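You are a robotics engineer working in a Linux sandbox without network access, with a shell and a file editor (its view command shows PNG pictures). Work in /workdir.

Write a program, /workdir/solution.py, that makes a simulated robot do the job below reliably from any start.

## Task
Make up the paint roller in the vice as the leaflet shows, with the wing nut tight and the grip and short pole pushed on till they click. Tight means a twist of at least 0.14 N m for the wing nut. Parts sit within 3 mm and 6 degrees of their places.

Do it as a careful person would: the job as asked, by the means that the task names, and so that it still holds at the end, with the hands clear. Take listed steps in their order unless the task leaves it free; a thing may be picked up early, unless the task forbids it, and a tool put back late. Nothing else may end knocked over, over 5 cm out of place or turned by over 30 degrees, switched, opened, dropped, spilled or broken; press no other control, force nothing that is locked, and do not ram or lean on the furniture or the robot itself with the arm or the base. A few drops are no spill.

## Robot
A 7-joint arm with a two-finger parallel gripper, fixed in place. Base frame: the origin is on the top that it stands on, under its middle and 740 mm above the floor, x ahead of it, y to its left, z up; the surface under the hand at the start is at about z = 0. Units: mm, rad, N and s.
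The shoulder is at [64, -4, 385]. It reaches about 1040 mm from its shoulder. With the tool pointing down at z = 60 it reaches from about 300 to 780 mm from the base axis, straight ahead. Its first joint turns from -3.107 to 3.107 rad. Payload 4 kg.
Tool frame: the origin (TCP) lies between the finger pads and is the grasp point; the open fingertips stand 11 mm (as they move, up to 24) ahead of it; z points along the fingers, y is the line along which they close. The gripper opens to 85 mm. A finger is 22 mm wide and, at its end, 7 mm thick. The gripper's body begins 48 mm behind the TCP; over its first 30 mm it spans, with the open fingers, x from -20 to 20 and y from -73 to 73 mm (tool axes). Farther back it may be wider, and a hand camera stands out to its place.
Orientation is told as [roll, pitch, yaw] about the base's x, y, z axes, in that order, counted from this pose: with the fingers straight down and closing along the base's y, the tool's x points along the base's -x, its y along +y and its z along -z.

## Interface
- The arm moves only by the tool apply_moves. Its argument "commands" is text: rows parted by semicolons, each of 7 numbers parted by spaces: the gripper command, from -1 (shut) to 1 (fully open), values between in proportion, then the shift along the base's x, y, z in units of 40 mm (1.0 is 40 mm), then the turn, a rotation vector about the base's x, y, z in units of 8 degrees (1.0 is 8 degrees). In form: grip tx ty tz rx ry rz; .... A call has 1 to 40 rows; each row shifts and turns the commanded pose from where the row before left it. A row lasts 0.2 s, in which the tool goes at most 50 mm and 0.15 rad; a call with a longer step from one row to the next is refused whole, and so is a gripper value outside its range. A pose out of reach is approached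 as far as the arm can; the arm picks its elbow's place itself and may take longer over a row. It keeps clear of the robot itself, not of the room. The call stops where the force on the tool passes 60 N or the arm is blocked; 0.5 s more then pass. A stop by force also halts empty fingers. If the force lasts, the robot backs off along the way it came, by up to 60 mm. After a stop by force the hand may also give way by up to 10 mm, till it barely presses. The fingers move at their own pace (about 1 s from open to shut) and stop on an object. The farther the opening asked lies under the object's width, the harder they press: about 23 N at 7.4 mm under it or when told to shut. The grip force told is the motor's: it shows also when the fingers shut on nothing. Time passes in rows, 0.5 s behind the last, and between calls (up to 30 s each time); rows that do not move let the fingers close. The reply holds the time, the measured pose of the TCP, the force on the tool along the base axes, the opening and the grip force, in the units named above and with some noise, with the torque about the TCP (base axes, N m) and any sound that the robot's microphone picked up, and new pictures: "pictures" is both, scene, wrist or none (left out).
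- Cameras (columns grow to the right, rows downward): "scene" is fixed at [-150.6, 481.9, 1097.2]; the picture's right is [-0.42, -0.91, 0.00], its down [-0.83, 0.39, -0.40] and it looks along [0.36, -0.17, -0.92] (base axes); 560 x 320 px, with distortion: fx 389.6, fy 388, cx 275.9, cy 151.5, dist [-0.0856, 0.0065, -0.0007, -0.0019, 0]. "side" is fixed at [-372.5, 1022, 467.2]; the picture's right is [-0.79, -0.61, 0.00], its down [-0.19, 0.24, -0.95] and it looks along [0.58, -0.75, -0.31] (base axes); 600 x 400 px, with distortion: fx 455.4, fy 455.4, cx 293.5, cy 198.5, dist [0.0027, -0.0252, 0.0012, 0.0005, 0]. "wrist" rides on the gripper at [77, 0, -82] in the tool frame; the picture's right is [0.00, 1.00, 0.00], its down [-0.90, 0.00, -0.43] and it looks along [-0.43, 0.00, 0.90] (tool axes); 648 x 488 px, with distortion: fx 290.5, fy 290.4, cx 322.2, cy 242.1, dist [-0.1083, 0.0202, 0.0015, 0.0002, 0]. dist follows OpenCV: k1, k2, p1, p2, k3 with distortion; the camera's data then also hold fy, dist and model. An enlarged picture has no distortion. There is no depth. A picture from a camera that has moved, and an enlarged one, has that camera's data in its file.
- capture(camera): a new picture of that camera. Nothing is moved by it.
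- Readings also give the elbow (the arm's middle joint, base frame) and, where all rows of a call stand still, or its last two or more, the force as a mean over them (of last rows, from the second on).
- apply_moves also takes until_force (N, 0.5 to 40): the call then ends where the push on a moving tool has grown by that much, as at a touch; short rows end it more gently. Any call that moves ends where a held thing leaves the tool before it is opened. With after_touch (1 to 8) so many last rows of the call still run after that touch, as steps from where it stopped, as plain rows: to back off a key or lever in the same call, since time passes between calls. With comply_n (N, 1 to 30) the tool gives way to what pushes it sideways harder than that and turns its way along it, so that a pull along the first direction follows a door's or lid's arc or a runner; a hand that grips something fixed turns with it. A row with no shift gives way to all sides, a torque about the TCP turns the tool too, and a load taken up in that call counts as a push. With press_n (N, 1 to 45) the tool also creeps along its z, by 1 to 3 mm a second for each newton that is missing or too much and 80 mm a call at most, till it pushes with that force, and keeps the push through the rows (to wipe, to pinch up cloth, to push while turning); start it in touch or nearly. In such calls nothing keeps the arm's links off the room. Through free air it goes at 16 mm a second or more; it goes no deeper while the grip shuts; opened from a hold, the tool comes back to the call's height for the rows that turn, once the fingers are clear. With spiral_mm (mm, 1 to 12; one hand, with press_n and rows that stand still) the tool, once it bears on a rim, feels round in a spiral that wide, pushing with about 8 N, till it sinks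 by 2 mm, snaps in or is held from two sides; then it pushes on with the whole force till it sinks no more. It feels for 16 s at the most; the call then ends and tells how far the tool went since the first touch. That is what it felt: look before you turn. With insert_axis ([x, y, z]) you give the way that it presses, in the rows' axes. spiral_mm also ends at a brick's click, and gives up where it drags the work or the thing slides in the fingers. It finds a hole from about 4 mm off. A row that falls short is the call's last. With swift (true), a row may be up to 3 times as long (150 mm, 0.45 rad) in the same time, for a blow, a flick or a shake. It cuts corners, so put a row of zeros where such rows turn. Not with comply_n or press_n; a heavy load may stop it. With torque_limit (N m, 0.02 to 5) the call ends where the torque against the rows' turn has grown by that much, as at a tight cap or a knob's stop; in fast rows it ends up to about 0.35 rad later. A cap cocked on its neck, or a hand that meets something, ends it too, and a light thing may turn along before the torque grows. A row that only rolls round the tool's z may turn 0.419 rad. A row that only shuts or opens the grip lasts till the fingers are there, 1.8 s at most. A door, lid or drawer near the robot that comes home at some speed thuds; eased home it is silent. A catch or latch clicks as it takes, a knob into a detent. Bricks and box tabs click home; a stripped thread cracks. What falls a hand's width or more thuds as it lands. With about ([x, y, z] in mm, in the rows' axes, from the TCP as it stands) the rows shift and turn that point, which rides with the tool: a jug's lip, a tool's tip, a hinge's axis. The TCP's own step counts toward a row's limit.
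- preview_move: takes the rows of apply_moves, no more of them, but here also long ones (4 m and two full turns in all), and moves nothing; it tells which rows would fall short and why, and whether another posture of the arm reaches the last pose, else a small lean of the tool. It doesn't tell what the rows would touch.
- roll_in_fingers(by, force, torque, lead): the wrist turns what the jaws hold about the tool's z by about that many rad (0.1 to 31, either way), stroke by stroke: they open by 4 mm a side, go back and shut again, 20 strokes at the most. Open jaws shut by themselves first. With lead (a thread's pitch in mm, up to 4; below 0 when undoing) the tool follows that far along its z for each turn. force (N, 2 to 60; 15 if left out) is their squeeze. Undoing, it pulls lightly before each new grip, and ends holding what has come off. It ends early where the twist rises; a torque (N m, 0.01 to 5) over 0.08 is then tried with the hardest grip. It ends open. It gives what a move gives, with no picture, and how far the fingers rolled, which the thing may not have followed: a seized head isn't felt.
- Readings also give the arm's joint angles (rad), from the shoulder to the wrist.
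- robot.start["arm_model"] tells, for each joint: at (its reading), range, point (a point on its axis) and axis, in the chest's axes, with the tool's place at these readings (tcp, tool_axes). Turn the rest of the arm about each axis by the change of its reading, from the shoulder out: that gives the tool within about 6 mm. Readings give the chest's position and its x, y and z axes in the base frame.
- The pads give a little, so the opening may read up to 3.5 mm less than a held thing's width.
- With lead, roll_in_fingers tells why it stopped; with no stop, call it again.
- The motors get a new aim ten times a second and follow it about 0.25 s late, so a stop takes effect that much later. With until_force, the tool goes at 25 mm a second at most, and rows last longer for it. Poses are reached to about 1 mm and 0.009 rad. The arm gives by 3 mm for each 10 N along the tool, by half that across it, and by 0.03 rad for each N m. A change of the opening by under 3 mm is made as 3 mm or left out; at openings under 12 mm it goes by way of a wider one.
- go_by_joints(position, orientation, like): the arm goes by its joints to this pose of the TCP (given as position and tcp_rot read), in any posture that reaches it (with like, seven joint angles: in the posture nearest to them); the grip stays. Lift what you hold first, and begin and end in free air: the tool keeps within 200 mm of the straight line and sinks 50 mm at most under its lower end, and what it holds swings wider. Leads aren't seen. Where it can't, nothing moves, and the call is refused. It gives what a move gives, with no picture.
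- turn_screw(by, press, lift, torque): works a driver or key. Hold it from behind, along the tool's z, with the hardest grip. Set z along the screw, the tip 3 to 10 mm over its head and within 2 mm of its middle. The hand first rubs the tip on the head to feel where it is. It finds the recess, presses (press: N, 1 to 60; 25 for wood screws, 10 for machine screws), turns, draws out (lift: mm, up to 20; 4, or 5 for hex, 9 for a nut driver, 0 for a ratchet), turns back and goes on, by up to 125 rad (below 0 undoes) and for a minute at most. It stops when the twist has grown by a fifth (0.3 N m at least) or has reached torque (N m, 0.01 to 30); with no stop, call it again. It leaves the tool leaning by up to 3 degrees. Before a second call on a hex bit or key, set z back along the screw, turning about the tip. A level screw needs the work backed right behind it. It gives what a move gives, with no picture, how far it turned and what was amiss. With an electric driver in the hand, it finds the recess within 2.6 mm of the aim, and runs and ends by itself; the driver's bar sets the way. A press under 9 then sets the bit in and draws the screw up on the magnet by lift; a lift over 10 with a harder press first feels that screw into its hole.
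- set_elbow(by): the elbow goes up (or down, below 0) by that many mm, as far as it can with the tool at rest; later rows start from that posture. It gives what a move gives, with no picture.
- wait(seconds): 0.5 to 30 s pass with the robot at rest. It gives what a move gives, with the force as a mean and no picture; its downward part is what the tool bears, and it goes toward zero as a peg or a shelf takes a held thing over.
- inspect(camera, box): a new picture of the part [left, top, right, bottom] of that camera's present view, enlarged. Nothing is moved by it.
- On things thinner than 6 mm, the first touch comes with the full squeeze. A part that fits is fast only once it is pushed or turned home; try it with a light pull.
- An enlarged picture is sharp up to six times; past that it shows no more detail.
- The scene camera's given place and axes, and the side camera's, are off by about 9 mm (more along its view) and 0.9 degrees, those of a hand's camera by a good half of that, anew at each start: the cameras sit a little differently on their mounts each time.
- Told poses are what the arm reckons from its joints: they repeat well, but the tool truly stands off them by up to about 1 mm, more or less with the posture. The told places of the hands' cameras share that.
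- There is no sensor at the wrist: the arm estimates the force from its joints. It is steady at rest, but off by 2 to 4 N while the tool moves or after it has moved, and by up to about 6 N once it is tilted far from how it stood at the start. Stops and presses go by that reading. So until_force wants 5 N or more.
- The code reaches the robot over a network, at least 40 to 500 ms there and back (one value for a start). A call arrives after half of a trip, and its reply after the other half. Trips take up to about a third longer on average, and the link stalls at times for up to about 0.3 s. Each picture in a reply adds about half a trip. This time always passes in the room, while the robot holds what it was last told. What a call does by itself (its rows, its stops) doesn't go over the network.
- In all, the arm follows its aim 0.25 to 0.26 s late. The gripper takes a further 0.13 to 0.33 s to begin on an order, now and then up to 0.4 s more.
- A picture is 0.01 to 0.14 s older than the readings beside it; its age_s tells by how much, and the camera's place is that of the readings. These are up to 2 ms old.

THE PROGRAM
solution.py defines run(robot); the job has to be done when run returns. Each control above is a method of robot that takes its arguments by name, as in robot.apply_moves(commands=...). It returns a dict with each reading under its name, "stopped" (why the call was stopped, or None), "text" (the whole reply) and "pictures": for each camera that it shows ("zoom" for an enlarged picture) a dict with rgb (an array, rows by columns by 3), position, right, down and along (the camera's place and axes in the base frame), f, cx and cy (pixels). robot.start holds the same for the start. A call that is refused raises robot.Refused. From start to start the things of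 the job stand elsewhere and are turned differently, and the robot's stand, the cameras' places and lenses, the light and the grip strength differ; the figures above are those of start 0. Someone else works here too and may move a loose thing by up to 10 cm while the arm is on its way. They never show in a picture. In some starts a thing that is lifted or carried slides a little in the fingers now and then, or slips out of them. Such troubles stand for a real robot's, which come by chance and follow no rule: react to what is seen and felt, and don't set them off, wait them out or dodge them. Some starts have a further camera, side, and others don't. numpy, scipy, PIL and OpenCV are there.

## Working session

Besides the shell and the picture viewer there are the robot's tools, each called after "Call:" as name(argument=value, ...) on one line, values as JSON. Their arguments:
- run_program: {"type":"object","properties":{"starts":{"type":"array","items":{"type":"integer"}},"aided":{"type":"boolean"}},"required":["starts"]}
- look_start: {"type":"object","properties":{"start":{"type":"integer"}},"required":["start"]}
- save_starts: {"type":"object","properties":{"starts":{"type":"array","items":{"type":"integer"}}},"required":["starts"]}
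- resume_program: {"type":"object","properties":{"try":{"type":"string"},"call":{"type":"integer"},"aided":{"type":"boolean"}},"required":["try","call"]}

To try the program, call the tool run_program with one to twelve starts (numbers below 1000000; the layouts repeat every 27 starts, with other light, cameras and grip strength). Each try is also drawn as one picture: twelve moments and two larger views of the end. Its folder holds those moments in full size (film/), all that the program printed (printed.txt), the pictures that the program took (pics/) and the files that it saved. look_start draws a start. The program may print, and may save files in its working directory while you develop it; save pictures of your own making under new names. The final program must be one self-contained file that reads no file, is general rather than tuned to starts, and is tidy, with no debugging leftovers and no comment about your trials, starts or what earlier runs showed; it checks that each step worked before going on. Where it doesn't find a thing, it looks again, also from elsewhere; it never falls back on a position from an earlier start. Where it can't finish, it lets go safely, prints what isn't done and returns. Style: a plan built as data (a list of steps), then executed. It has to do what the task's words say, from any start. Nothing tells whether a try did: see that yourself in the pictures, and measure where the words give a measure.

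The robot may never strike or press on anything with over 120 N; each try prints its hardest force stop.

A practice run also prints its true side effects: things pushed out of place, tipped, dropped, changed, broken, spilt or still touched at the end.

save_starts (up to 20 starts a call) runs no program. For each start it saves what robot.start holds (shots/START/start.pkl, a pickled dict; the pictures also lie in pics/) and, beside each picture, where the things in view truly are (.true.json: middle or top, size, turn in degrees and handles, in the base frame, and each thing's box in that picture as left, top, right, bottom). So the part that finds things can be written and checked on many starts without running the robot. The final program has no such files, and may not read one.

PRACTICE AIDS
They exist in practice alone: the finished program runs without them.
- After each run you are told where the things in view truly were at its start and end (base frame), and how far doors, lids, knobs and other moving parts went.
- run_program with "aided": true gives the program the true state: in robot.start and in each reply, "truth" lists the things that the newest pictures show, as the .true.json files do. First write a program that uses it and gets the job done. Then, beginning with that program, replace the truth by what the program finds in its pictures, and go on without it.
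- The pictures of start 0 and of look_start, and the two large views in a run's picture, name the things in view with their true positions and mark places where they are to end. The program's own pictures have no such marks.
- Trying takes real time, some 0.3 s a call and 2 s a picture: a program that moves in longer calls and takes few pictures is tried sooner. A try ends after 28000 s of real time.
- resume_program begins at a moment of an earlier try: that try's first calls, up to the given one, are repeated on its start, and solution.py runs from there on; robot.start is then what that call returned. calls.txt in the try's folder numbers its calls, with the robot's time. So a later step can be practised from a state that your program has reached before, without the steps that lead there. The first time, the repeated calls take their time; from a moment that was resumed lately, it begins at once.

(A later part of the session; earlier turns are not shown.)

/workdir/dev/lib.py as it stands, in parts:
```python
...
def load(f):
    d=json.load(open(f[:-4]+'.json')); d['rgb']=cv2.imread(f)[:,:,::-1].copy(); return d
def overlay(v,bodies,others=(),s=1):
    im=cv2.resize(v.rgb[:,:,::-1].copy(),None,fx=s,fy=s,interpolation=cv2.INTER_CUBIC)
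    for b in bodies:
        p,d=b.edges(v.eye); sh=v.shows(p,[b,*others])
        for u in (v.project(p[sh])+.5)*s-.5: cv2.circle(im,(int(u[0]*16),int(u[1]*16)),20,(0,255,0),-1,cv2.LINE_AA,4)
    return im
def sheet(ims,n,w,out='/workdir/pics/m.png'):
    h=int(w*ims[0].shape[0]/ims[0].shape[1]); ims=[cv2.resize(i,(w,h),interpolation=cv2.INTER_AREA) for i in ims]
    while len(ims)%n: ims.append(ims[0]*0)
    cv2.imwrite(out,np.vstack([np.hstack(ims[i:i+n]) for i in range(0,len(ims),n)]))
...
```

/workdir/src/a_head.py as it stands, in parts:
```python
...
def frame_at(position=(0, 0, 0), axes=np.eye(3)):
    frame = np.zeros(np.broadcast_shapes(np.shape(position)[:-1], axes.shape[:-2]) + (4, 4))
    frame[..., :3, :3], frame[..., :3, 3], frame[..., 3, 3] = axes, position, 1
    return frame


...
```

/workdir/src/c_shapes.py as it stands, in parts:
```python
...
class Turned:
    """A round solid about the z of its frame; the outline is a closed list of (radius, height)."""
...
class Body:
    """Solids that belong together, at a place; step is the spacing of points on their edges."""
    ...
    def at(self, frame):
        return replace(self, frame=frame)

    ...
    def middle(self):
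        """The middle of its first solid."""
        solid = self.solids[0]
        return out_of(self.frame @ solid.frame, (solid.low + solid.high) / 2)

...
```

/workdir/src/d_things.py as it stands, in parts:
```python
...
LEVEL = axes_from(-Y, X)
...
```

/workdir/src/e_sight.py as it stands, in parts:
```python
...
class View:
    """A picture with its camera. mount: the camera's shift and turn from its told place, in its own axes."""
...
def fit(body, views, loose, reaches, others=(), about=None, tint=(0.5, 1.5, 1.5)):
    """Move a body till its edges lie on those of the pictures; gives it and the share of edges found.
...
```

```bash
cd /workdir && cat > dev/opt.py <<'E'
exec(open('dev/lib.py').read())
def loadshow(f):
    d=pickle.load(open(f,'rb')); V=[]
    for v in d['views']:
        T=v['frame']; K=v['lens']
        V.append(View(dict(rgb=v['rgb'],position=T[:3,3],right=T[:3,0],down=T[:3,1],along=T[:3,2],f=K[0,0],fy=K[1,1],cx=K[0,2]+.5,cy=K[1,2]+.5,dist=v['dist']),hand=v['hand']))
    return d['name'],V,d['frame']
def sets(word,least,pat='runs/020_*/show*.pkl'):
    out=[]
    for f in sorted(glob.glob(pat)):
        n=pickle.load(open(f,'rb'))['name']
        if any(word in x for x in n if isinstance(x,str)) and [x for x in n if isinstance(x,float)][-1]>least: out.append(loadshow(f)[1:])
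    return out
def tune(make,p,S,steps=(.5,.25,.12),loose=(1,1,1,.01,.01,.01),reach=(1.5,1,.7)):
    p=np.array(p,float); F=[f for _,f in S]
    def ev(p):
        r=[fit(make(p).at(f),V,loose,reach) for (V,_),f in zip(S,F)]
        return np.mean([s for _,s in r]),[b.frame for b,_ in r]
    best,F=ev(p); print('start',best)
    for st in steps:
        for rep in range(2):
            for i in range(len(p)):
                for sg in (1,-1):
                    q=p.copy(); q[i]+=sg*st; r,G=ev(q)
                    if r>best+1e-3: p,best=q,r; break
            best,F=ev(p)
        print(p.round(2).tolist(),round(best,3),flush=True)
    print([make(p).at(f).middle.round(1).tolist() for f in F])
    return p,F
E
cat > dev/t21.py <<'E'
exec(open('dev/opt.py').read())
if sys.argv[1]=='a':
    S=sets('sleeve',.33); print(len(S))
    mk=lambda p:Body((Turned([(p[0],0),(p[1],0),(p[1],150),(p[0],150)]),Turned([(p[1],p[5]),(p[2],p[5]),(p[3],p[4]),(p[3],150-p[4]),(p[2],150-p[5]),(p[1],150-p[5])])),4.)
    p,F=tune(mk,[19,20.6,24.5,27,4,.5],S,(1,.5,.25))
    sheet([overlay(v,[mk(p).at(f)]) for (V,_),f in zip(S,F) for v in V][:6],3,640)
    S=sets('hub',.6); print(len(S))
    mk=lambda p:Body((Turned([(p[0],p[1]),(p[2],0),(p[3]-p[4],0),(p[3],p[4]),(p[3],8-p[4]),(p[3]-p[4],8),(p[5],8),(p[5],p[6]),(p[7],28),(p[2],28),(p[0],28-p[1])]),),3.)
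    tune(mk,[3.5,1.5,5,23,.55,18.25,22,16.5],S,(.25,.12))
else:
    S=sets('grip',.5); print(len(S))
    H=[0,6,14,22,30,38,50,62,80,95,108,122,125]
    mk=lambda p:Body((Turned([(4,0)]+list(zip(p,H))+[(9,125),(9,92),(4,92)]),),3.)
    tune(mk,[8.5,11.5,12.8,13.5,12.6,11.6,12.9,14.2,14.4,14.6,15.7,15.7,14.5],S,(.5,.25))
    S=sets('spacer',.55); print(len(S))
    mk=lambda p:Body((Turned([(p[0],p[1]),(p[2],0),(p[3],0),(p[3],10),(p[2],10),(p[0],10-p[1])]),),1.5)
    tune(mk,[3.5,1,4.5,10],S,(.2,.1))
    S=sets('wire',.3); print(len(S))
    def mk(p):
        A=Turned([(0,45),(p[0],45),(p[0],p[1]-p[2]),(p[3],p[1]),(0,p[1])])
        Sh=Turned([(0,80),(p[0],80),(p[0],p[4]),(p[5],p[6]),(p[5],109),(p[0],109),(p[0],p[7]-p[8]),(p[9],p[7]),(0,p[7])],frame_at((0,0,148),LEVEL))
        return Body((A,Sh),1.5)
    tune(mk,[3,249.5,2,2,104,6,107,155.3,2,2],S,(.4,.2,.1),loose=(1,1,1,.002,.002,.01),reach=(1,.7,.5))
E
(timeout 560 python3 dev/t21.py a > /tmp/a.txt 2>&1 &) ; timeout 560 python3 dev/t21.py b; sleep 5; cat /tmp/a.txt
```

```text
4
start 0.510247669657618
[9.0, 12.0, 13.3, 14.0, 12.6, 11.6, 12.9, 14.2, 14.9, 14.6, 15.2, 15.7, 15.5] 0.583
[9.0, 12.25, 13.05, 14.25, 12.85, 11.6, 12.9, 13.95, 14.65, 14.35, 15.2, 15.95, 15.75] 0.608
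[[150.5, 257.6, 30.0], [420.4, -136.2, 28.8], [200.6, 206.1, 31.3], [200.6, 8.0, 29.8]]
4
start 0.5915380486031331
[3.5, 1.0, 4.5, 10.2] 0.619
[3.4, 1.0, 4.5, 10.1] 0.634
[[139.6, 374.1, 4.2], [417.3, 269.1, 3.2], [185.6, 372.7, 6.6], [439.5, 277.8, 4.0]]
4
start 0.45272839082921756
[3.0, 250.3, 2.4, 2.0, 104.0, 5.6, 107.0, 155.3, 2.4, 2.0] 0.485
[3.0, 250.3, 2.4, 2.0, 104.2, 5.4, 106.6, 155.3, 2.4, 2.0] 0.494
[3.0, 250.3, 2.4, 2.0, 104.2, 5.4, 106.6, 155.3, 2.4, 2.0] 0.493
[[260.2, 450.8, 147.2], [361.4, 78.1, 146.7], [309.5, 399.1, 148.5], [310.6, 200.5, 147.4]]
4
start 0.3597322350224087
[19.0, 20.6, 25.5, 27.0, 4.0, -0.5] 0.404
[19.0, 20.6, 25.5, 27.5, 4.5, 0.0] 0.438
[19.0, 20.85, 25.25, 27.25, 4.25, 0.0] 0.487
[[262.7, 502.2, 74.5], [362.8, 167.0, 74.4], [405.3, 403.6, 75.9], [406.4, 99.3, 74.7]]
7
start 0.6370214713484625
[3.25, 1.0, 5.0, 23.0, 0.05, 18.75, 21.75, 16.5] 0.784
[3.37, 1.0, 5.0, 23.0, 0.05, 18.75, 21.75, 16.62] 0.789
[[145.9, 638.3, 11.8], [116.8, 486.6, 12.7], [189.8, 148.2, 12.2], [181.7, -19.3, 13.2], [403.1, 553.5, 14.3], [248.9, 378.3, 12.8], [314.2, 296.6, 12.6]]
```

View /workdir/pics/m.png

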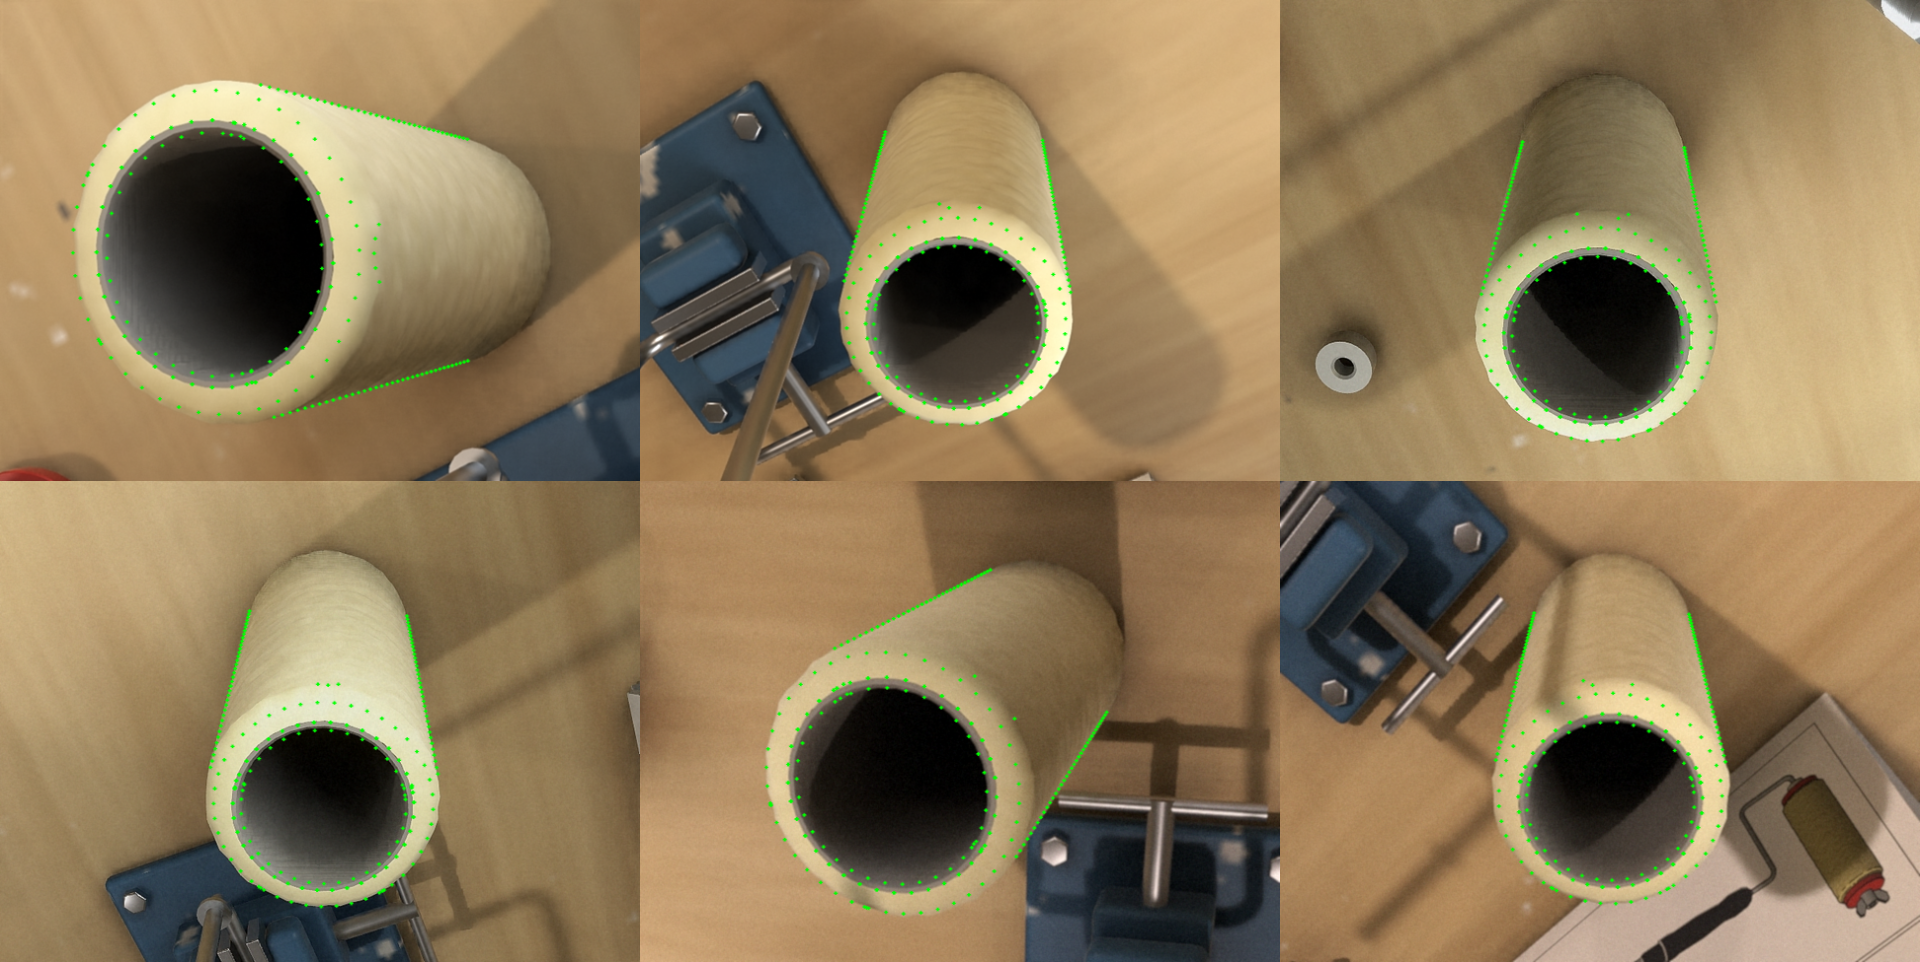

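```bash
cd /workdir; ls; ls src dev; wc -l src/*.py; cat src/a_head.py src/b_kin.py src/c_shapes.py
```

```text
chk.py
dev
pics
runs
shots
show.py
solution.py
src
start0
dev:
base0.py
cal.pkl
collect1.py
e1.py
e10.py
e2.py
e3.py
e4.py
e5.py
e6.py
e7.py
e8.py
e9.py
fix0.npy
lay.py
lib.py
mk.sh
mont.py
opt.py
pr.sh
shw.py
t1.py
t10.py
t11.py
t12.py
t13.py
t14.py
t15.py
t16.py
t17.py
t18.py
t19.py
t2.py
t20.py
t21.py
t3.py
t4.py
t5.py
t6.py
t7.py
t8.py
t9.py
tail_common.py
tail_find.py
vis0.py

src:
a_head.py
b_kin.py
c_shapes.py
d_things.py
e_sight.py
f_arm.py
g_top.py
h_eyes.py
i_scene.py
  109 src/a_head.py
   64 src/b_kin.py
  142 src/c_shapes.py
  100 src/d_things.py
  112 src/e_sight.py
  198 src/f_arm.py
  168 src/g_top.py
   90 src/h_eyes.py
  168 src/i_scene.py
 1151 total
"""Make up the paint roller that is clamped in the vice.

Order of the leaflet: spacer, lower hub, sleeve, upper hub, wing nut, grip, pole.
Units are mm, rad and N. A frame is a 4 x 4 pose, in the robot's base unless said otherwise.
"""
import itertools
from dataclasses import dataclass, replace

import cv2
import numpy as np
from scipy.optimize import least_squares
from scipy.sparse.csgraph import dijkstra
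from scipy.spatial.transform import Rotation

X, Y, UP = np.eye(3)
TOOL_DOWN = np.diag([-1.0, 1.0, -1.0])
inverse = np.linalg.inv


class Failed(Exception):
    """A step did not work."""


# ---------------------------------------------------------------- geometry

def vec(*values):
    return np.array(values, float)


def length(v):
    return np.linalg.norm(v, axis=-1)


def unit(v):
    return v / np.maximum(length(v), 1e-9)[..., None]


def heading(angle):
    """Level unit vector at this angle from the base's x."""
    return vec(np.cos(angle), np.sin(angle), 0)


def bearing(v):
    return np.arctan2(v[1], v[0])


def around(count):
    return np.arange(count) * 2 * np.pi / count


def wrap(angle):
    return (angle + np.pi) % (2 * np.pi) - np.pi


def turn(rotation_vector):
    return Rotation.from_rotvec(np.array(rotation_vector, float)).as_matrix()


def turn_between(start, end):
    return Rotation.from_matrix(end @ np.swapaxes(start, -1, -2)).as_rotvec()


def axes_from(z, x):
    """Axes (columns) with this z and an x as near to the given one as can be."""
    z = unit(z)
    x = unit(x - z * np.dot(x, z))
    return np.stack([x, np.cross(z, x), z], -1)


def frame_at(position=(0, 0, 0), axes=np.eye(3)):
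    frame = np.zeros(np.broadcast_shapes(np.shape(position)[:-1], axes.shape[:-2]) + (4, 4))
    frame[..., :3, :3], frame[..., :3, 3], frame[..., 3, 3] = axes, position, 1
    return frame


def shifted(frame, shift):
    return frame_at(frame[..., :3, 3] + shift, frame[..., :3, :3])


def spun(frame, angle):
    """The frame turned about its own z."""
    return frame @ frame_at(axes=turn(np.multiply.outer(angle, UP)))


def out_of(frame, points):
    """Points given in a frame (or in each of a stack of frames), in the frame's parent."""
    origin = frame[:3, 3] if frame.ndim == 2 else frame[..., None, :3, 3]
    return np.asarray(points, float) @ np.swapaxes(frame[..., :3, :3], -1, -2) + origin


def into(frame, points):
    return (points - frame[:3, 3]) @ frame[:3, :3]


def between(start, end, step, angle):
    """Frames on the straight way from start to end, so far apart at most; start is left out."""
    shift, twist = end[:3, 3] - start[:3, 3], turn_between(start[:3, :3], end[:3, :3])
    count = max(1, int(np.ceil(max(length(shift) / step, length(twist) / angle))))
    share = np.arange(1, count + 1)[:, None] / count
    return frame_at(start[:3, 3] + share * shift, turn(share * twist) @ start[:3, :3])


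def along_lines(starts, ends, step):
    """Evenly spread points on line segments, and the segments' directions there."""
    counts = np.ceil(length(ends - starts) / step).astype(int)
    which = np.repeat(np.arange(len(counts)), counts)
    share = (np.arange(len(which)) - (np.cumsum(counts) - counts)[which] + 0.5) / counts[which]
    runs = (ends - starts)[which]
    return starts[which] + share[:, None] * runs, unit(runs)


# ---------------------------------------------------------------- kinematics

class Kinematics:
    """The arm's chain, from robot.start. All methods work on stacks of postures."""

    def __init__(self, start):
        model = start["arm_model"]
        self.zero = np.array(model["at"], float)
        self.limit = np.array(model["range"], float)
        chest = np.array(start["chest position"], float)
        self.points = np.array(model["point"], float) + chest
        self.axes = unit(np.array(model["axis"], float))
        self.tool = frame_at(model["tcp"] + chest, Rotation.from_matrix(np.transpose(model["tool_axes"])).as_matrix())
        self.points, self.axes, self.tool = (a[0] for a in self.chain(np.zeros((1, 7))))
        self.zero = np.zeros(7)
        self.shoulder = vec(*self.points[0, :2], self.points[1, 2])
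        self.upper, self.fore, self.hand = np.diff(np.r_[self.points[[1, 3, 5], 2], self.tool[2, 3]])

    def chain(self, q):
        """Points on the joints' axes, those axes, and the tool's frame."""
        rot, shift = np.tile(np.eye(3), (len(q), 1, 1)), np.zeros((len(q), 3))
        points, axes = [], []
        for point, axis, angle in zip(self.points, self.axes, (q - self.zero).T):
            points.append(rot @ point + shift)
            axes.append(rot @ axis)
            rot = rot @ turn(angle[:, None] * axis)
            shift = points[-1] - rot @ point
        return np.stack(points, 1), np.stack(axes, 1), frame_at(shift, rot) @ self.tool

    def follow(self, q, frame, rounds=3):
        """The postures nearest to q with the tool at this frame, and whether they get there."""
        for left in range(rounds, -1, -1):
            points, axes, tool = self.chain(q)
            tcp = tool[:, :3, 3]
            error = np.c_[(frame[..., :3, 3] - tcp) / 1000, turn_between(tool[:, :3, :3], frame[..., :3, :3])]
            if left:
                jac = np.concatenate([np.cross(axes, tcp[:, None] - points) / 1000, axes], -1)
                square = jac.transpose(0, 2, 1) @ jac + 1e-5 * np.eye(6)
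                q = q + np.clip((jac @ np.linalg.solve(square, error[..., None]))[..., 0], -0.5, 0.5)
        return q, np.abs(error).max(-1) < 0.002

    def solve(self, frame, swivel, flip):
        """Postures with the elbow swung by swivel from upright; flip (1 or -1) is the wrist's bend."""
        reach = frame[:3, 3] - self.hand * frame[:3, 2] - self.shoulder
        line, span = unit(reach), length(reach)
        along = (span ** 2 + self.upper ** 2 - self.fore ** 2) / (2 * span)
        out = turn(np.outer(swivel, line)) @ unit(UP - line * line[2])
        upper = unit(line * along + out * np.sqrt(max(self.upper ** 2 - along ** 2, 1.0)))
        q = np.zeros((len(swivel), 7))
        q[:, 0], q[:, 1] = bearing(upper.T), np.arccos(upper[:, 2])
        rot = turn(q[:, :1] * UP) @ turn(q[:, 1:2] * Y)
        for joint, link, sign in ((2, unit(reach - self.upper * upper), 1), (4, frame[None, :3, 2], flip)):
            local = (link[:, None] @ rot)[:, 0].T
            q[:, joint], q[:, joint + 1] = -bearing(sign * local), sign * np.arccos(np.clip(local[2], -1, 1))
            rot = rot @ turn(-q[:, joint, None] * UP) @ turn(q[:, joint + 1, None] * Y)
        rest = rot.transpose(0, 2, 1) @ frame[:3, :3] @ self.tool[:3, :3].T
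        q[:, 6] = -bearing(rest[:, :, 0].T)
        return self.follow(q, frame)

    def room(self, q):
        """How far each posture is from the nearest end of a joint's range."""
        return np.minimum(q - self.limit[:, 0], self.limit[:, 1] - q).min(-1)


# ---------------------------------------------------------------- shapes

def polygon_distance(corners, points):
    """Distance of points in a plane from a polygon; below 0 inside it."""
    sides = np.roll(corners, -1, 0) - corners
    du, dv = points[:, :1] - corners[:, 0], points[:, 1:] - corners[:, 1]
    share = np.clip((du * sides[:, 0] + dv * sides[:, 1]) / (sides ** 2).sum(1), 0, 1)
    distance = np.hypot(du - share * sides[:, 0], dv - share * sides[:, 1]).min(1)
    crossed = ((dv < 0) != (dv < sides[:, 1])) & (sides[:, 1] * (dv * sides[:, 0] - du * sides[:, 1]) > 0)
    return np.where(crossed.sum(1) % 2, -distance, distance)


class Turned:
    """A round solid about the z of its frame; the outline is a closed list of (radius, height)."""

    def __init__(self, outline, frame=np.eye(4)):
        self.outline, self.frame = np.array(outline, float), frame
        radii, heights = self.outline.T
        self.section = np.stack([np.where(radii > 0, radii, -1000), heights], 1)
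        self.low, self.high = vec(-radii.max(), -radii.max(), heights.min()), vec(radii.max(), radii.max(), heights.max())

    def distance(self, points):
        return polygon_distance(self.section, np.stack([length(points[:, :2]), points[:, 2]], 1))

    def edges(self, eye, step):
        """Points and directions on the sharp rims, and on the flanks as outlined from the eye."""
        sides = unit(np.roll(self.outline, -1, 0) - self.outline)
        bends = (sides * np.roll(sides, 1, 0)).sum(1)
        for (radius, height), end, (dr, dz), bend in zip(self.outline, np.roll(self.outline, -1, 0), sides, bends):
            if radius > 0 and bend < 0.9:
                angles = around(int(2 * np.pi * radius / step) + 4)
                ring = np.stack([np.cos(angles), np.sin(angles), 0 * angles], 1)
                yield radius * ring + height * UP, np.cross(UP, ring)
            graze = dz * radius + dr * (eye[2] - height)
            if radius > 0 and abs(graze) < abs(dz) * length(eye[:2]):
                angle = np.arccos(graze / (dz * length(eye[:2])))
                out = np.array([heading(bearing(eye) + angle), heading(bearing(eye) - angle)])
                yield along_lines(radius * out + height * UP, end[0] * out + end[1] * UP, step)


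class Slab:
    """A polygon in the xy plane of its frame, drawn out from z = low to z = high."""

    def __init__(self, outline, low, high, frame=np.eye(4)):
        self.outline, self.frame = np.array(outline, float), frame
        self.low, self.high = vec(*self.outline.min(0), low), vec(*self.outline.max(0), high)

    def distance(self, points):
        gaps = np.stack([polygon_distance(self.outline, points[:, :2]),
                         np.maximum(self.low[2] - points[:, 2], points[:, 2] - self.high[2])], 1)
        return length(np.maximum(gaps, 0)) + np.minimum(gaps.max(1), 0)

    def edges(self, eye, step):
        low, high = (np.insert(self.outline, 2, z, 1) for z in (self.low[2], self.high[2]))
        yield along_lines(np.r_[low, high, low], np.r_[np.roll(low, 1, 0), np.roll(high, 1, 0), high], step)


def box(xs, ys, zs):
    return Slab([(xs[0], ys[0]), (xs[1], ys[0]), (xs[1], ys[1]), (xs[0], ys[1])], *zs)


def rod(start, end, radius):
    run = vec(*end) - start
    return Turned([(0, 0), (radius, 0), (radius, length(run)), (0, length(run))],
                  frame_at(start, axes_from(run, vec(3, 2, 1))))


@dataclass(frozen=True, eq=False)
class Body:
    """Solids that belong together, at a place; step is the spacing of points on their edges."""
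    solids: tuple
    step: float = 10.0
    frame: np.ndarray = None

    def at(self, frame):
        return replace(self, frame=frame)

    @property
    def middle(self):
        """The middle of its first solid."""
        solid = self.solids[0]
        return out_of(self.frame @ solid.frame, (solid.low + solid.high) / 2)

    def distance(self, points, within):
        """Distance of points (n x 3) from the body; exact where it is less than within."""
        nearest = np.full(len(points), np.inf)
        for solid in self.solids:
            local = into(self.frame @ solid.frame, points)
            out = np.maximum(solid.low - local, local - solid.high)
            near = np.maximum(np.maximum(out[:, 0], out[:, 1]), out[:, 2]) < within
            if near.any():
                nearest[near] = np.minimum(nearest[near], solid.distance(local[near]))
        return nearest

    def edges(self, eye):
        points, directions = [], []
        for solid in self.solids:
            frame = self.frame @ solid.frame
            for local, along in solid.edges(into(frame, eye), self.step):
                points.append(out_of(frame, local))
                directions.append(along @ frame[:3, :3].T)
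        return np.concatenate(points), np.concatenate(directions)


def hidden(eye, points, bodies, caution=0.0):
    """Which points the bodies hide from the eye, or come within this angle of hiding."""
    steps = 0.8 * 1.27 ** np.arange(26)
    samples = (points[:, None] + unit(eye - points)[:, None] * steps[:, None]).reshape(-1, 3)
    nearest = np.min([body.distance(samples, caution * steps[-1]) for body in bodies], 0).reshape(-1, len(steps))
    return ((nearest < caution * steps - 0.15) & (steps < length(eye - points)[:, None])).any(1)


def balls_in(low, high, margin):
    """Balls (x, y, z, radius) that fill a box, and its corners, all grown by the margin."""
    low, high = np.minimum(low, high), np.maximum(low, high)
    radius = (high - low).min() / 2
    spans = [np.linspace(a + radius, b - radius, 1 + int(np.ceil((b - a - 2 * radius) / (1.5 * radius) - 0.01)))
             for a, b in zip(low, high)]
    return ([(*centre, radius + margin) for centre in itertools.product(*spans)]
            + [(*corner, margin) for corner in itertools.product(*zip(low, high))])


def fingertip(opening):
    """How far the fingertips stand ahead of the TCP."""
    return np.interp(opening, [20, 36, 46, 54, 68, 85], [24, 23.5, 22, 20.6, 17.5, 11])


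def hand_balls(opening):
    """The gripper and its camera as balls in the tool's frame."""
    tip, half, wide = fingertip(opening), opening / 2, 57 + opening * 0.19
    balls = [(0, 0, z, 46) for z in (-95, -120, -145, -170)]
    for low, high, margin in (((70, -13, -106), (96, 13, -80), 4), ((30, -45, -157), (73, 45, -137), 4),
                              ((30, -15, -137), (85, 15, -106), 4), ((-54, -19, -115), (-30, 19, -79), 4),
                              ((-20, -wide, -85), (20, wide, -48), 2)):
        balls += balls_in(low, high, margin)
    for side in (1, -1):
        balls += balls_in((-11, side * half, tip - 37), (11, side * (half + 7), tip), 0)
        balls += balls_in((-11, side * (half + 2), tip - 40), (11, side * (half + 17), tip - 17), 0)
        balls += balls_in((-18, side * half * 0.8, -52), (18, side * (half + wide + 17) / 2, tip - 42), 1)
    return np.array(balls)
```

```bash
cd /workdir; cat src/d_things.py src/e_sight.py
```

```text
# ---------------------------------------------------------------- the things of the job
# The bench's frame stands on the top under the axle; the shank points along its -y.

AXLE_TIP, SHANK_TIP, SHANK_HEIGHT = 249.5, 155.3, 148.0
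LEVEL = axes_from(-Y, X)
FLIP = turn(np.pi * X)
AXLE = Turned([(0, 45), (3, 45), (3, 53), (6, 53), (6, 55), (3, 55), (3, AXLE_TIP - 3), (2, AXLE_TIP), (0, AXLE_TIP)])
SHANK = Turned([(0, 80), (3, 80), (3, 104), (6, 107), (6, 109), (3, 109), (3, SHANK_TIP - 3), (2, SHANK_TIP),
                (0, SHANK_TIP)], frame_at((0, 0, SHANK_HEIGHT), LEVEL))
WIRE = Body((AXLE, SHANK, rod((0, -70, 47), (0, -70, 141), 3), rod((0, -62, 39), (0, -8, 39), 3),
             rod((0, -70, 141), (0, -78, 148), 3)), 3.0)
VICE = Body((box((-49, 49), (-85, 4), (0, 7.5)), box((3, 9), (-59, -19), (38, 48)), box((-9, -3), (-59, -19), (38, 48)),
             box((-27, 27), (-57, -22), (8, 44)), rod((60, -67, 22), (60, -13, 22), 2),
             rod((27, -40, 22), (62, -40, 22), 3.5)), 5.0)
ROOM = Body((box((325, 900), (-1500, 1500), (0, 1500)), box((-1500, 900), (-1500, -710), (0, 1500)),
             box((120, 325), (500, 1000), (0, 280))))
TOP = Body((box((-435, 325), (-710, 1000), (-40, 0)),))
LEAFLET_FACE = Body((Slab([(0, -212), (305, -212), (305, 212), (0, 212)], -2, 0, frame_at((0, 0, 1.5), turn(-1.052 * Y))),), 12.0)
LEAFLET = Body((Slab([(-1, 0), (196, 0), (151, 268)], -213, 213, frame_at(axes=LEVEL)),))


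@dataclass(frozen=True)
class Hold:
    """A stretch along a part's axis where the pads can take it."""
    width: float
    start: float
    end: float
    cost: float = 0.0


@dataclass(frozen=True, eq=False)
class Part:
    """A loose part; its axis is its z."""
    name: str
    body: Body
    colours: tuple
    rests: tuple            # the frames in which it can lie; the first is the one to put it down in
    holds: tuple
    seat: np.ndarray        # its frame when in place, in the bench's frame
    out: np.ndarray         # the way off its rod, in the bench's frame
    run: float              # how far that way it leaves the rod
    falls: bool = False     # it slides home by itself
    clicks: bool = False
    winged: bool = False    # it is held along its x only
    reverse: np.ndarray = None      # a move that maps it onto itself, end for end
    cradles: tuple = ()     # where along it cradles carry it
    mark: Body = None       # the stretch that has those colours, if not all of it


def lying(height, middle, tilt=0.0):
    """The frame of a part on its side, with this place on its axis at this height."""
    return frame_at((0, 0, height), LEVEL @ turn(tilt * X)) @ frame_at((0, 0, -middle))


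def cradles_at(places):
    return Body(tuple(box((-23, 23), (-30, 17), (place - 7, place + 7)) for place in places))


def tinted(*tint):
    """A colour: it tells how much tones, relative to those of the wooden top, are like it, from 0 to 1."""
    return lambda tones: np.clip(1.4 * (1 - length(tones[..., 1:] - tint) / length(tint)), 0, 1)


def dark(tones):
    return np.clip(-2.5 * tones[..., 0] - 1, 0, 1)


GREY, STEEL, CREAM = tinted(-0.13, -0.25), tinted(-0.05, -0.16), tinted(-0.11, -0.08)
RED, YELLOW = tinted(0.8, -0.15), tinted(0.09, 0.39)
WING = [(7, 2.3), (12.5, 4.7), (18, 13.2), (16.5, 20.9), (12.3, 22), (7, 14)]

SPACER = Part("spacer", Body((Turned([(3.5, 1), (4.5, 0), (10, 0), (10, 10), (4.5, 10), (3.5, 9)]),), 1.5), (GREY,),
              (frame_at(), lying(10, 5)), (Hold(20, 0, 10),), frame_at((0, 0, 55)), UP, AXLE_TIP - 55,
              falls=True, reverse=frame_at((0, 0, 10), FLIP))
LOWER_HUB = Part("lower hub", Body((Turned([(3.5, 1.5), (5, 0), (22.5, 0), (23, 0.6), (23, 7.4), (22.5, 8), (18.25, 8),
                                            (18.25, 22), (16.5, 28), (5, 28), (3.5, 26.5)]),), 3.0), (RED,),
                 (frame_at(), frame_at((0, 0, 28), FLIP), lying(20, 14, 0.32)), (Hold(36.5, 9, 22), Hold(46, 0, 8, 0.5)),
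                 frame_at((0, 0, 65)), UP, AXLE_TIP - 65, falls=True)
SLEEVE = Part("sleeve", Body((Turned([(19, 0), (20.6, 0), (20.6, 150), (19, 150)]),
                              Turned([(20.6, 0.5), (24.5, 0.5), (27, 4), (27, 146), (24.5, 149.5), (20.6, 149.5)])), 4.0),
              (CREAM, dark),
              (frame_at(), lying(27, 75)), (Hold(54, 120, 148), Hold(54, 85, 115, 0.5)), frame_at((0, 0, 73)), UP,
              AXLE_TIP - 73, reverse=frame_at((0, 0, 150), FLIP))
UPPER_HUB = replace(LOWER_HUB, name="upper hub", rests=tuple(LOWER_HUB.rests[k] for k in (1, 0, 2)),
                    holds=(Hold(46, 0, 8),), seat=frame_at((0, 0, 231), FLIP), run=AXLE_TIP - 203, falls=False)
NUT = Part("wing nut", Body((Turned([(3, 0), (7, 0), (7, 15), (3, 15)]), Slab(WING, -1.5, 1.5, frame_at(axes=LEVEL)),
                             Slab(vec(-1, 1) * WING, -1.5, 1.5, frame_at(axes=LEVEL))), 1.2), (GREY, STEEL),
           (frame_at(), lying(7, 11)), (Hold(36, 10.2, 16.2),), frame_at((0, 0, 238)), UP, AXLE_TIP - 238, winged=True)
GRIP = Part("grip", Body((Turned([(4, 0), (8.5, 0), (11.5, 6), (13.5, 22), (11.6, 38), (14.2, 62), (14.6, 95), (15.7, 108),
                                  (15.7, 122), (14.5, 125), (9, 125), (9, 92), (4, 92)]),), 3.0), (GREY,),
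            (lying(14.5, 62, -0.025), lying(30, 62)), (Hold(26.5, 31, 53), Hold(29, 52, 74, 1.0)),
            frame_at((0, -109, SHANK_HEIGHT), LEVEL), -Y, SHANK_TIP - 109, clicks=True, cradles=(22, 100))
POLE = Part("pole", Body((Turned([(0, 0), (6.5, 0), (8.7, 5), (8.7, 34), (13.2, 34), (13.2, 58), (11, 64), (9.8, 64),
                                  (9.8, 129), (12.5, 129), (14, 133), (14, 158), (12.3, 163), (12.3, 282), (13.5, 282),
                                  (13.5, 350), (10, 360), (0, 360)]),), 4.0), (YELLOW,),
            (lying(13.8, 180), lying(30, 180)), (Hold(24.6, 169, 191),), frame_at((0, -198.5, SHANK_HEIGHT), LEVEL), -Y, 35.5,
            clicks=True, cradles=(98, 252), mark=Body((rod((0, 0, 163), (0, 0, 282), 12.3),), 4.0))
PARTS = (SLEEVE, POLE, GRIP, LOWER_HUB, UPPER_HUB, SPACER, NUT)


# ---------------------------------------------------------------- pictures

class View:
    """A picture with its camera. mount: the camera's shift and turn from its told place, in its own axes."""

    def __init__(self, picture, mount=np.zeros(6), hand=np.zeros((0, 4))):
        self.rgb, self.hand = np.ascontiguousarray(picture["rgb"], np.uint8), hand
        axes = np.array([picture["right"], picture["down"], picture["along"]], float).T
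        self.told = frame_at(picture["position"], Rotation.from_matrix(axes).as_matrix())
        self.lens = np.array([[picture["f"], 0, picture["cx"] - 0.5],
                              [0, picture.get("fy", picture["f"]), picture["cy"] - 0.5], [0, 0, 1]], float)
        self.dist = np.array(picture.get("dist", [0] * 5), float)
        self.remount(mount)
        red, green, blue = cv2.split(np.log(cv2.GaussianBlur(self.rgb.astype(np.float32), (0, 0), 0.7) + 12))
        self.tones = cv2.merge([(red + green + blue) / 3, red - green, green - blue])

    def remount(self, mount):
        self.frame = self.told @ frame_at(mount[:3], turn(mount[3:]))
        self.eye = self.frame[:3, 3]

    def project(self, points):
        """Pixels of points; far outside the picture for what the camera does not face."""
        local = into(self.frame, points)
        x, y = (local[..., k] / np.maximum(local[..., 2], 1e-3) for k in (0, 1))
        k1, k2, p1, p2, k3 = self.dist
        r2 = np.minimum(x * x + y * y, 4)
        gain = 1 + r2 * (k1 + r2 * (k2 + r2 * k3))
        bent = np.stack([x * gain + 2 * p1 * x * y + p2 * (r2 + 2 * x * x),
                         y * gain + 2 * p2 * x * y + p1 * (r2 + 2 * y * y)], -1)
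        return np.where(r2[..., None] < 4, bent * np.diag(self.lens)[:2] + self.lens[:2, 2], -1e4)

    def rays(self, pixels):
        pixels = np.asarray(pixels, float)
        flat = cv2.undistortPointsIter(pixels.reshape(-1, 1, 2), self.lens, self.dist, None, None, (3, 20, 1e-5))
        return unit(np.insert(flat.reshape(pixels.shape), 2, 1, -1) @ self.frame[:3, :3].T)

    def on_level(self, pixels, height):
        rays = self.rays(pixels)
        return self.eye + rays * (height - self.eye[2]) / np.minimum(rays[..., 2:], -1e-3)

    def past_hand(self, rays):
        """Which rays (n x 3) miss the hand."""
        centres = self.hand[:, :3] - self.eye
        reach = rays @ centres.T
        return ~((reach > 0) & (length(centres) ** 2 - reach ** 2 < self.hand[:, 3] ** 2)).any(1)

    def shows(self, points, bodies, caution=0.0):
        """Which points (n x 3) are in the picture, with neither the hand nor a body before them."""
        pixels = self.project(points)
        shown = ((pixels > 2) & (pixels < vec(*self.rgb.shape[1::-1]) - 3)).all(1)
        shown &= self.past_hand(unit(points - self.eye))
        shown[shown] = ~hidden(self.eye, points[shown], bodies, caution)
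        return shown

    def sample(self, image, pixels):
        pixels = pixels.astype(np.float32)
        return cv2.remap(image, pixels[..., 0], pixels[..., 1], cv2.INTER_LINEAR, borderMode=cv2.BORDER_REPLICATE)


def nearest_edges(view, points, directions, reach, tint):
    """Look across model edges for edges in the picture.

    Gives the way across each (in space), how far off the picture's edge lies that way, and how clear it is."""
    across = unit(np.cross(directions, points - view.eye))
    pixels = view.project(points)
    per_mm, along = view.project(points + across) - pixels, view.project(points + directions) - pixels
    pixel = 1 / np.median(length(per_mm))
    reach = max(reach, 2 * pixel)
    step = max(reach / 16, 0.6 * pixel)
    offsets = np.arange(-int(reach / step) - 2, int(reach / step) + 3) * step
    line = pixels[:, None] + offsets[:, None] * per_mm[:, None]
    tones = sum(view.sample(view.tones, line + k * step * along[:, None]) for k in (-2, 0, 2)) / 3
    change = length((tones[:, 2:] - tones[:, :-2]) * tint)
    before, here, after = change[:, :-2], change[:, 1:-1], change[:, 2:]
    clear = here ** 2 / (here ** 2 + 0.05 ** 2) * ((here >= before) & (here > after))
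    best = (np.arange(len(points)),
            np.argmax(clear * here ** 0.3 * np.exp(-2 * (offsets[2:-2] / reach) ** 2), 1))
    fine = 0.5 * (before - after)[best] / np.minimum((before + after - 2 * here)[best], -1e-6)
    return across, offsets[2:-2][best[1]] + step * np.clip(fine, -1, 1), clear[best], reach


def fit(body, views, loose, reaches, others=(), about=None, tint=(0.5, 1.5, 1.5)):
    """Move a body till its edges lie on those of the pictures; gives it and the share of edges found.

    loose: how far it may well be shifted along, and turned about, the axes of the frame `about` (if left out: the
    base's axes through its middle). reaches: how far to look, round by round."""
    about = frame_at(body.middle) if about is None else about
    start, loose, moved = inverse(about) @ body.frame, vec(*loose), np.zeros(6)
    axes, pivot = about[:3, :3], about[:3, 3]
    for reach in reaches:
        rows, gaps, weights, scales = [], [], [], []
        for view in views:
            points, directions = body.edges(view.eye)
            shown = view.shows(points, [body, *others])
            if shown.sum() > 5:
                across, gap, clear, scale = nearest_edges(view, points[shown], directions[shown], reach, tint)
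                levers = np.cross(points[shown] - pivot, across)
                rows.append(np.c_[across @ axes, levers @ axes] * loose)
                gaps.append(gap), weights.append(clear), scales.append(0 * gap + scale / 3)
        if not rows:
            return body, 0.0
        rows, gaps, weights, scales = map(np.concatenate, (rows, gaps, weights, scales))
        change = np.zeros(6)
        for _ in range(5):
            trust = weights / (scales ** 2 + (gaps - rows @ change) ** 2) * 100 / max(len(gaps), 100)
            change = np.linalg.solve((rows.T * trust) @ rows + np.eye(6), (rows.T * trust) @ gaps - moved)
        moved = moved + change
        shift, twist = (moved * loose).reshape(2, 3)
        body = body.at(about @ frame_at(shift, turn(twist)) @ start)
    return body, float(np.mean(weights * np.exp(-0.5 * ((gaps - rows @ change) / scales) ** 2)))
```

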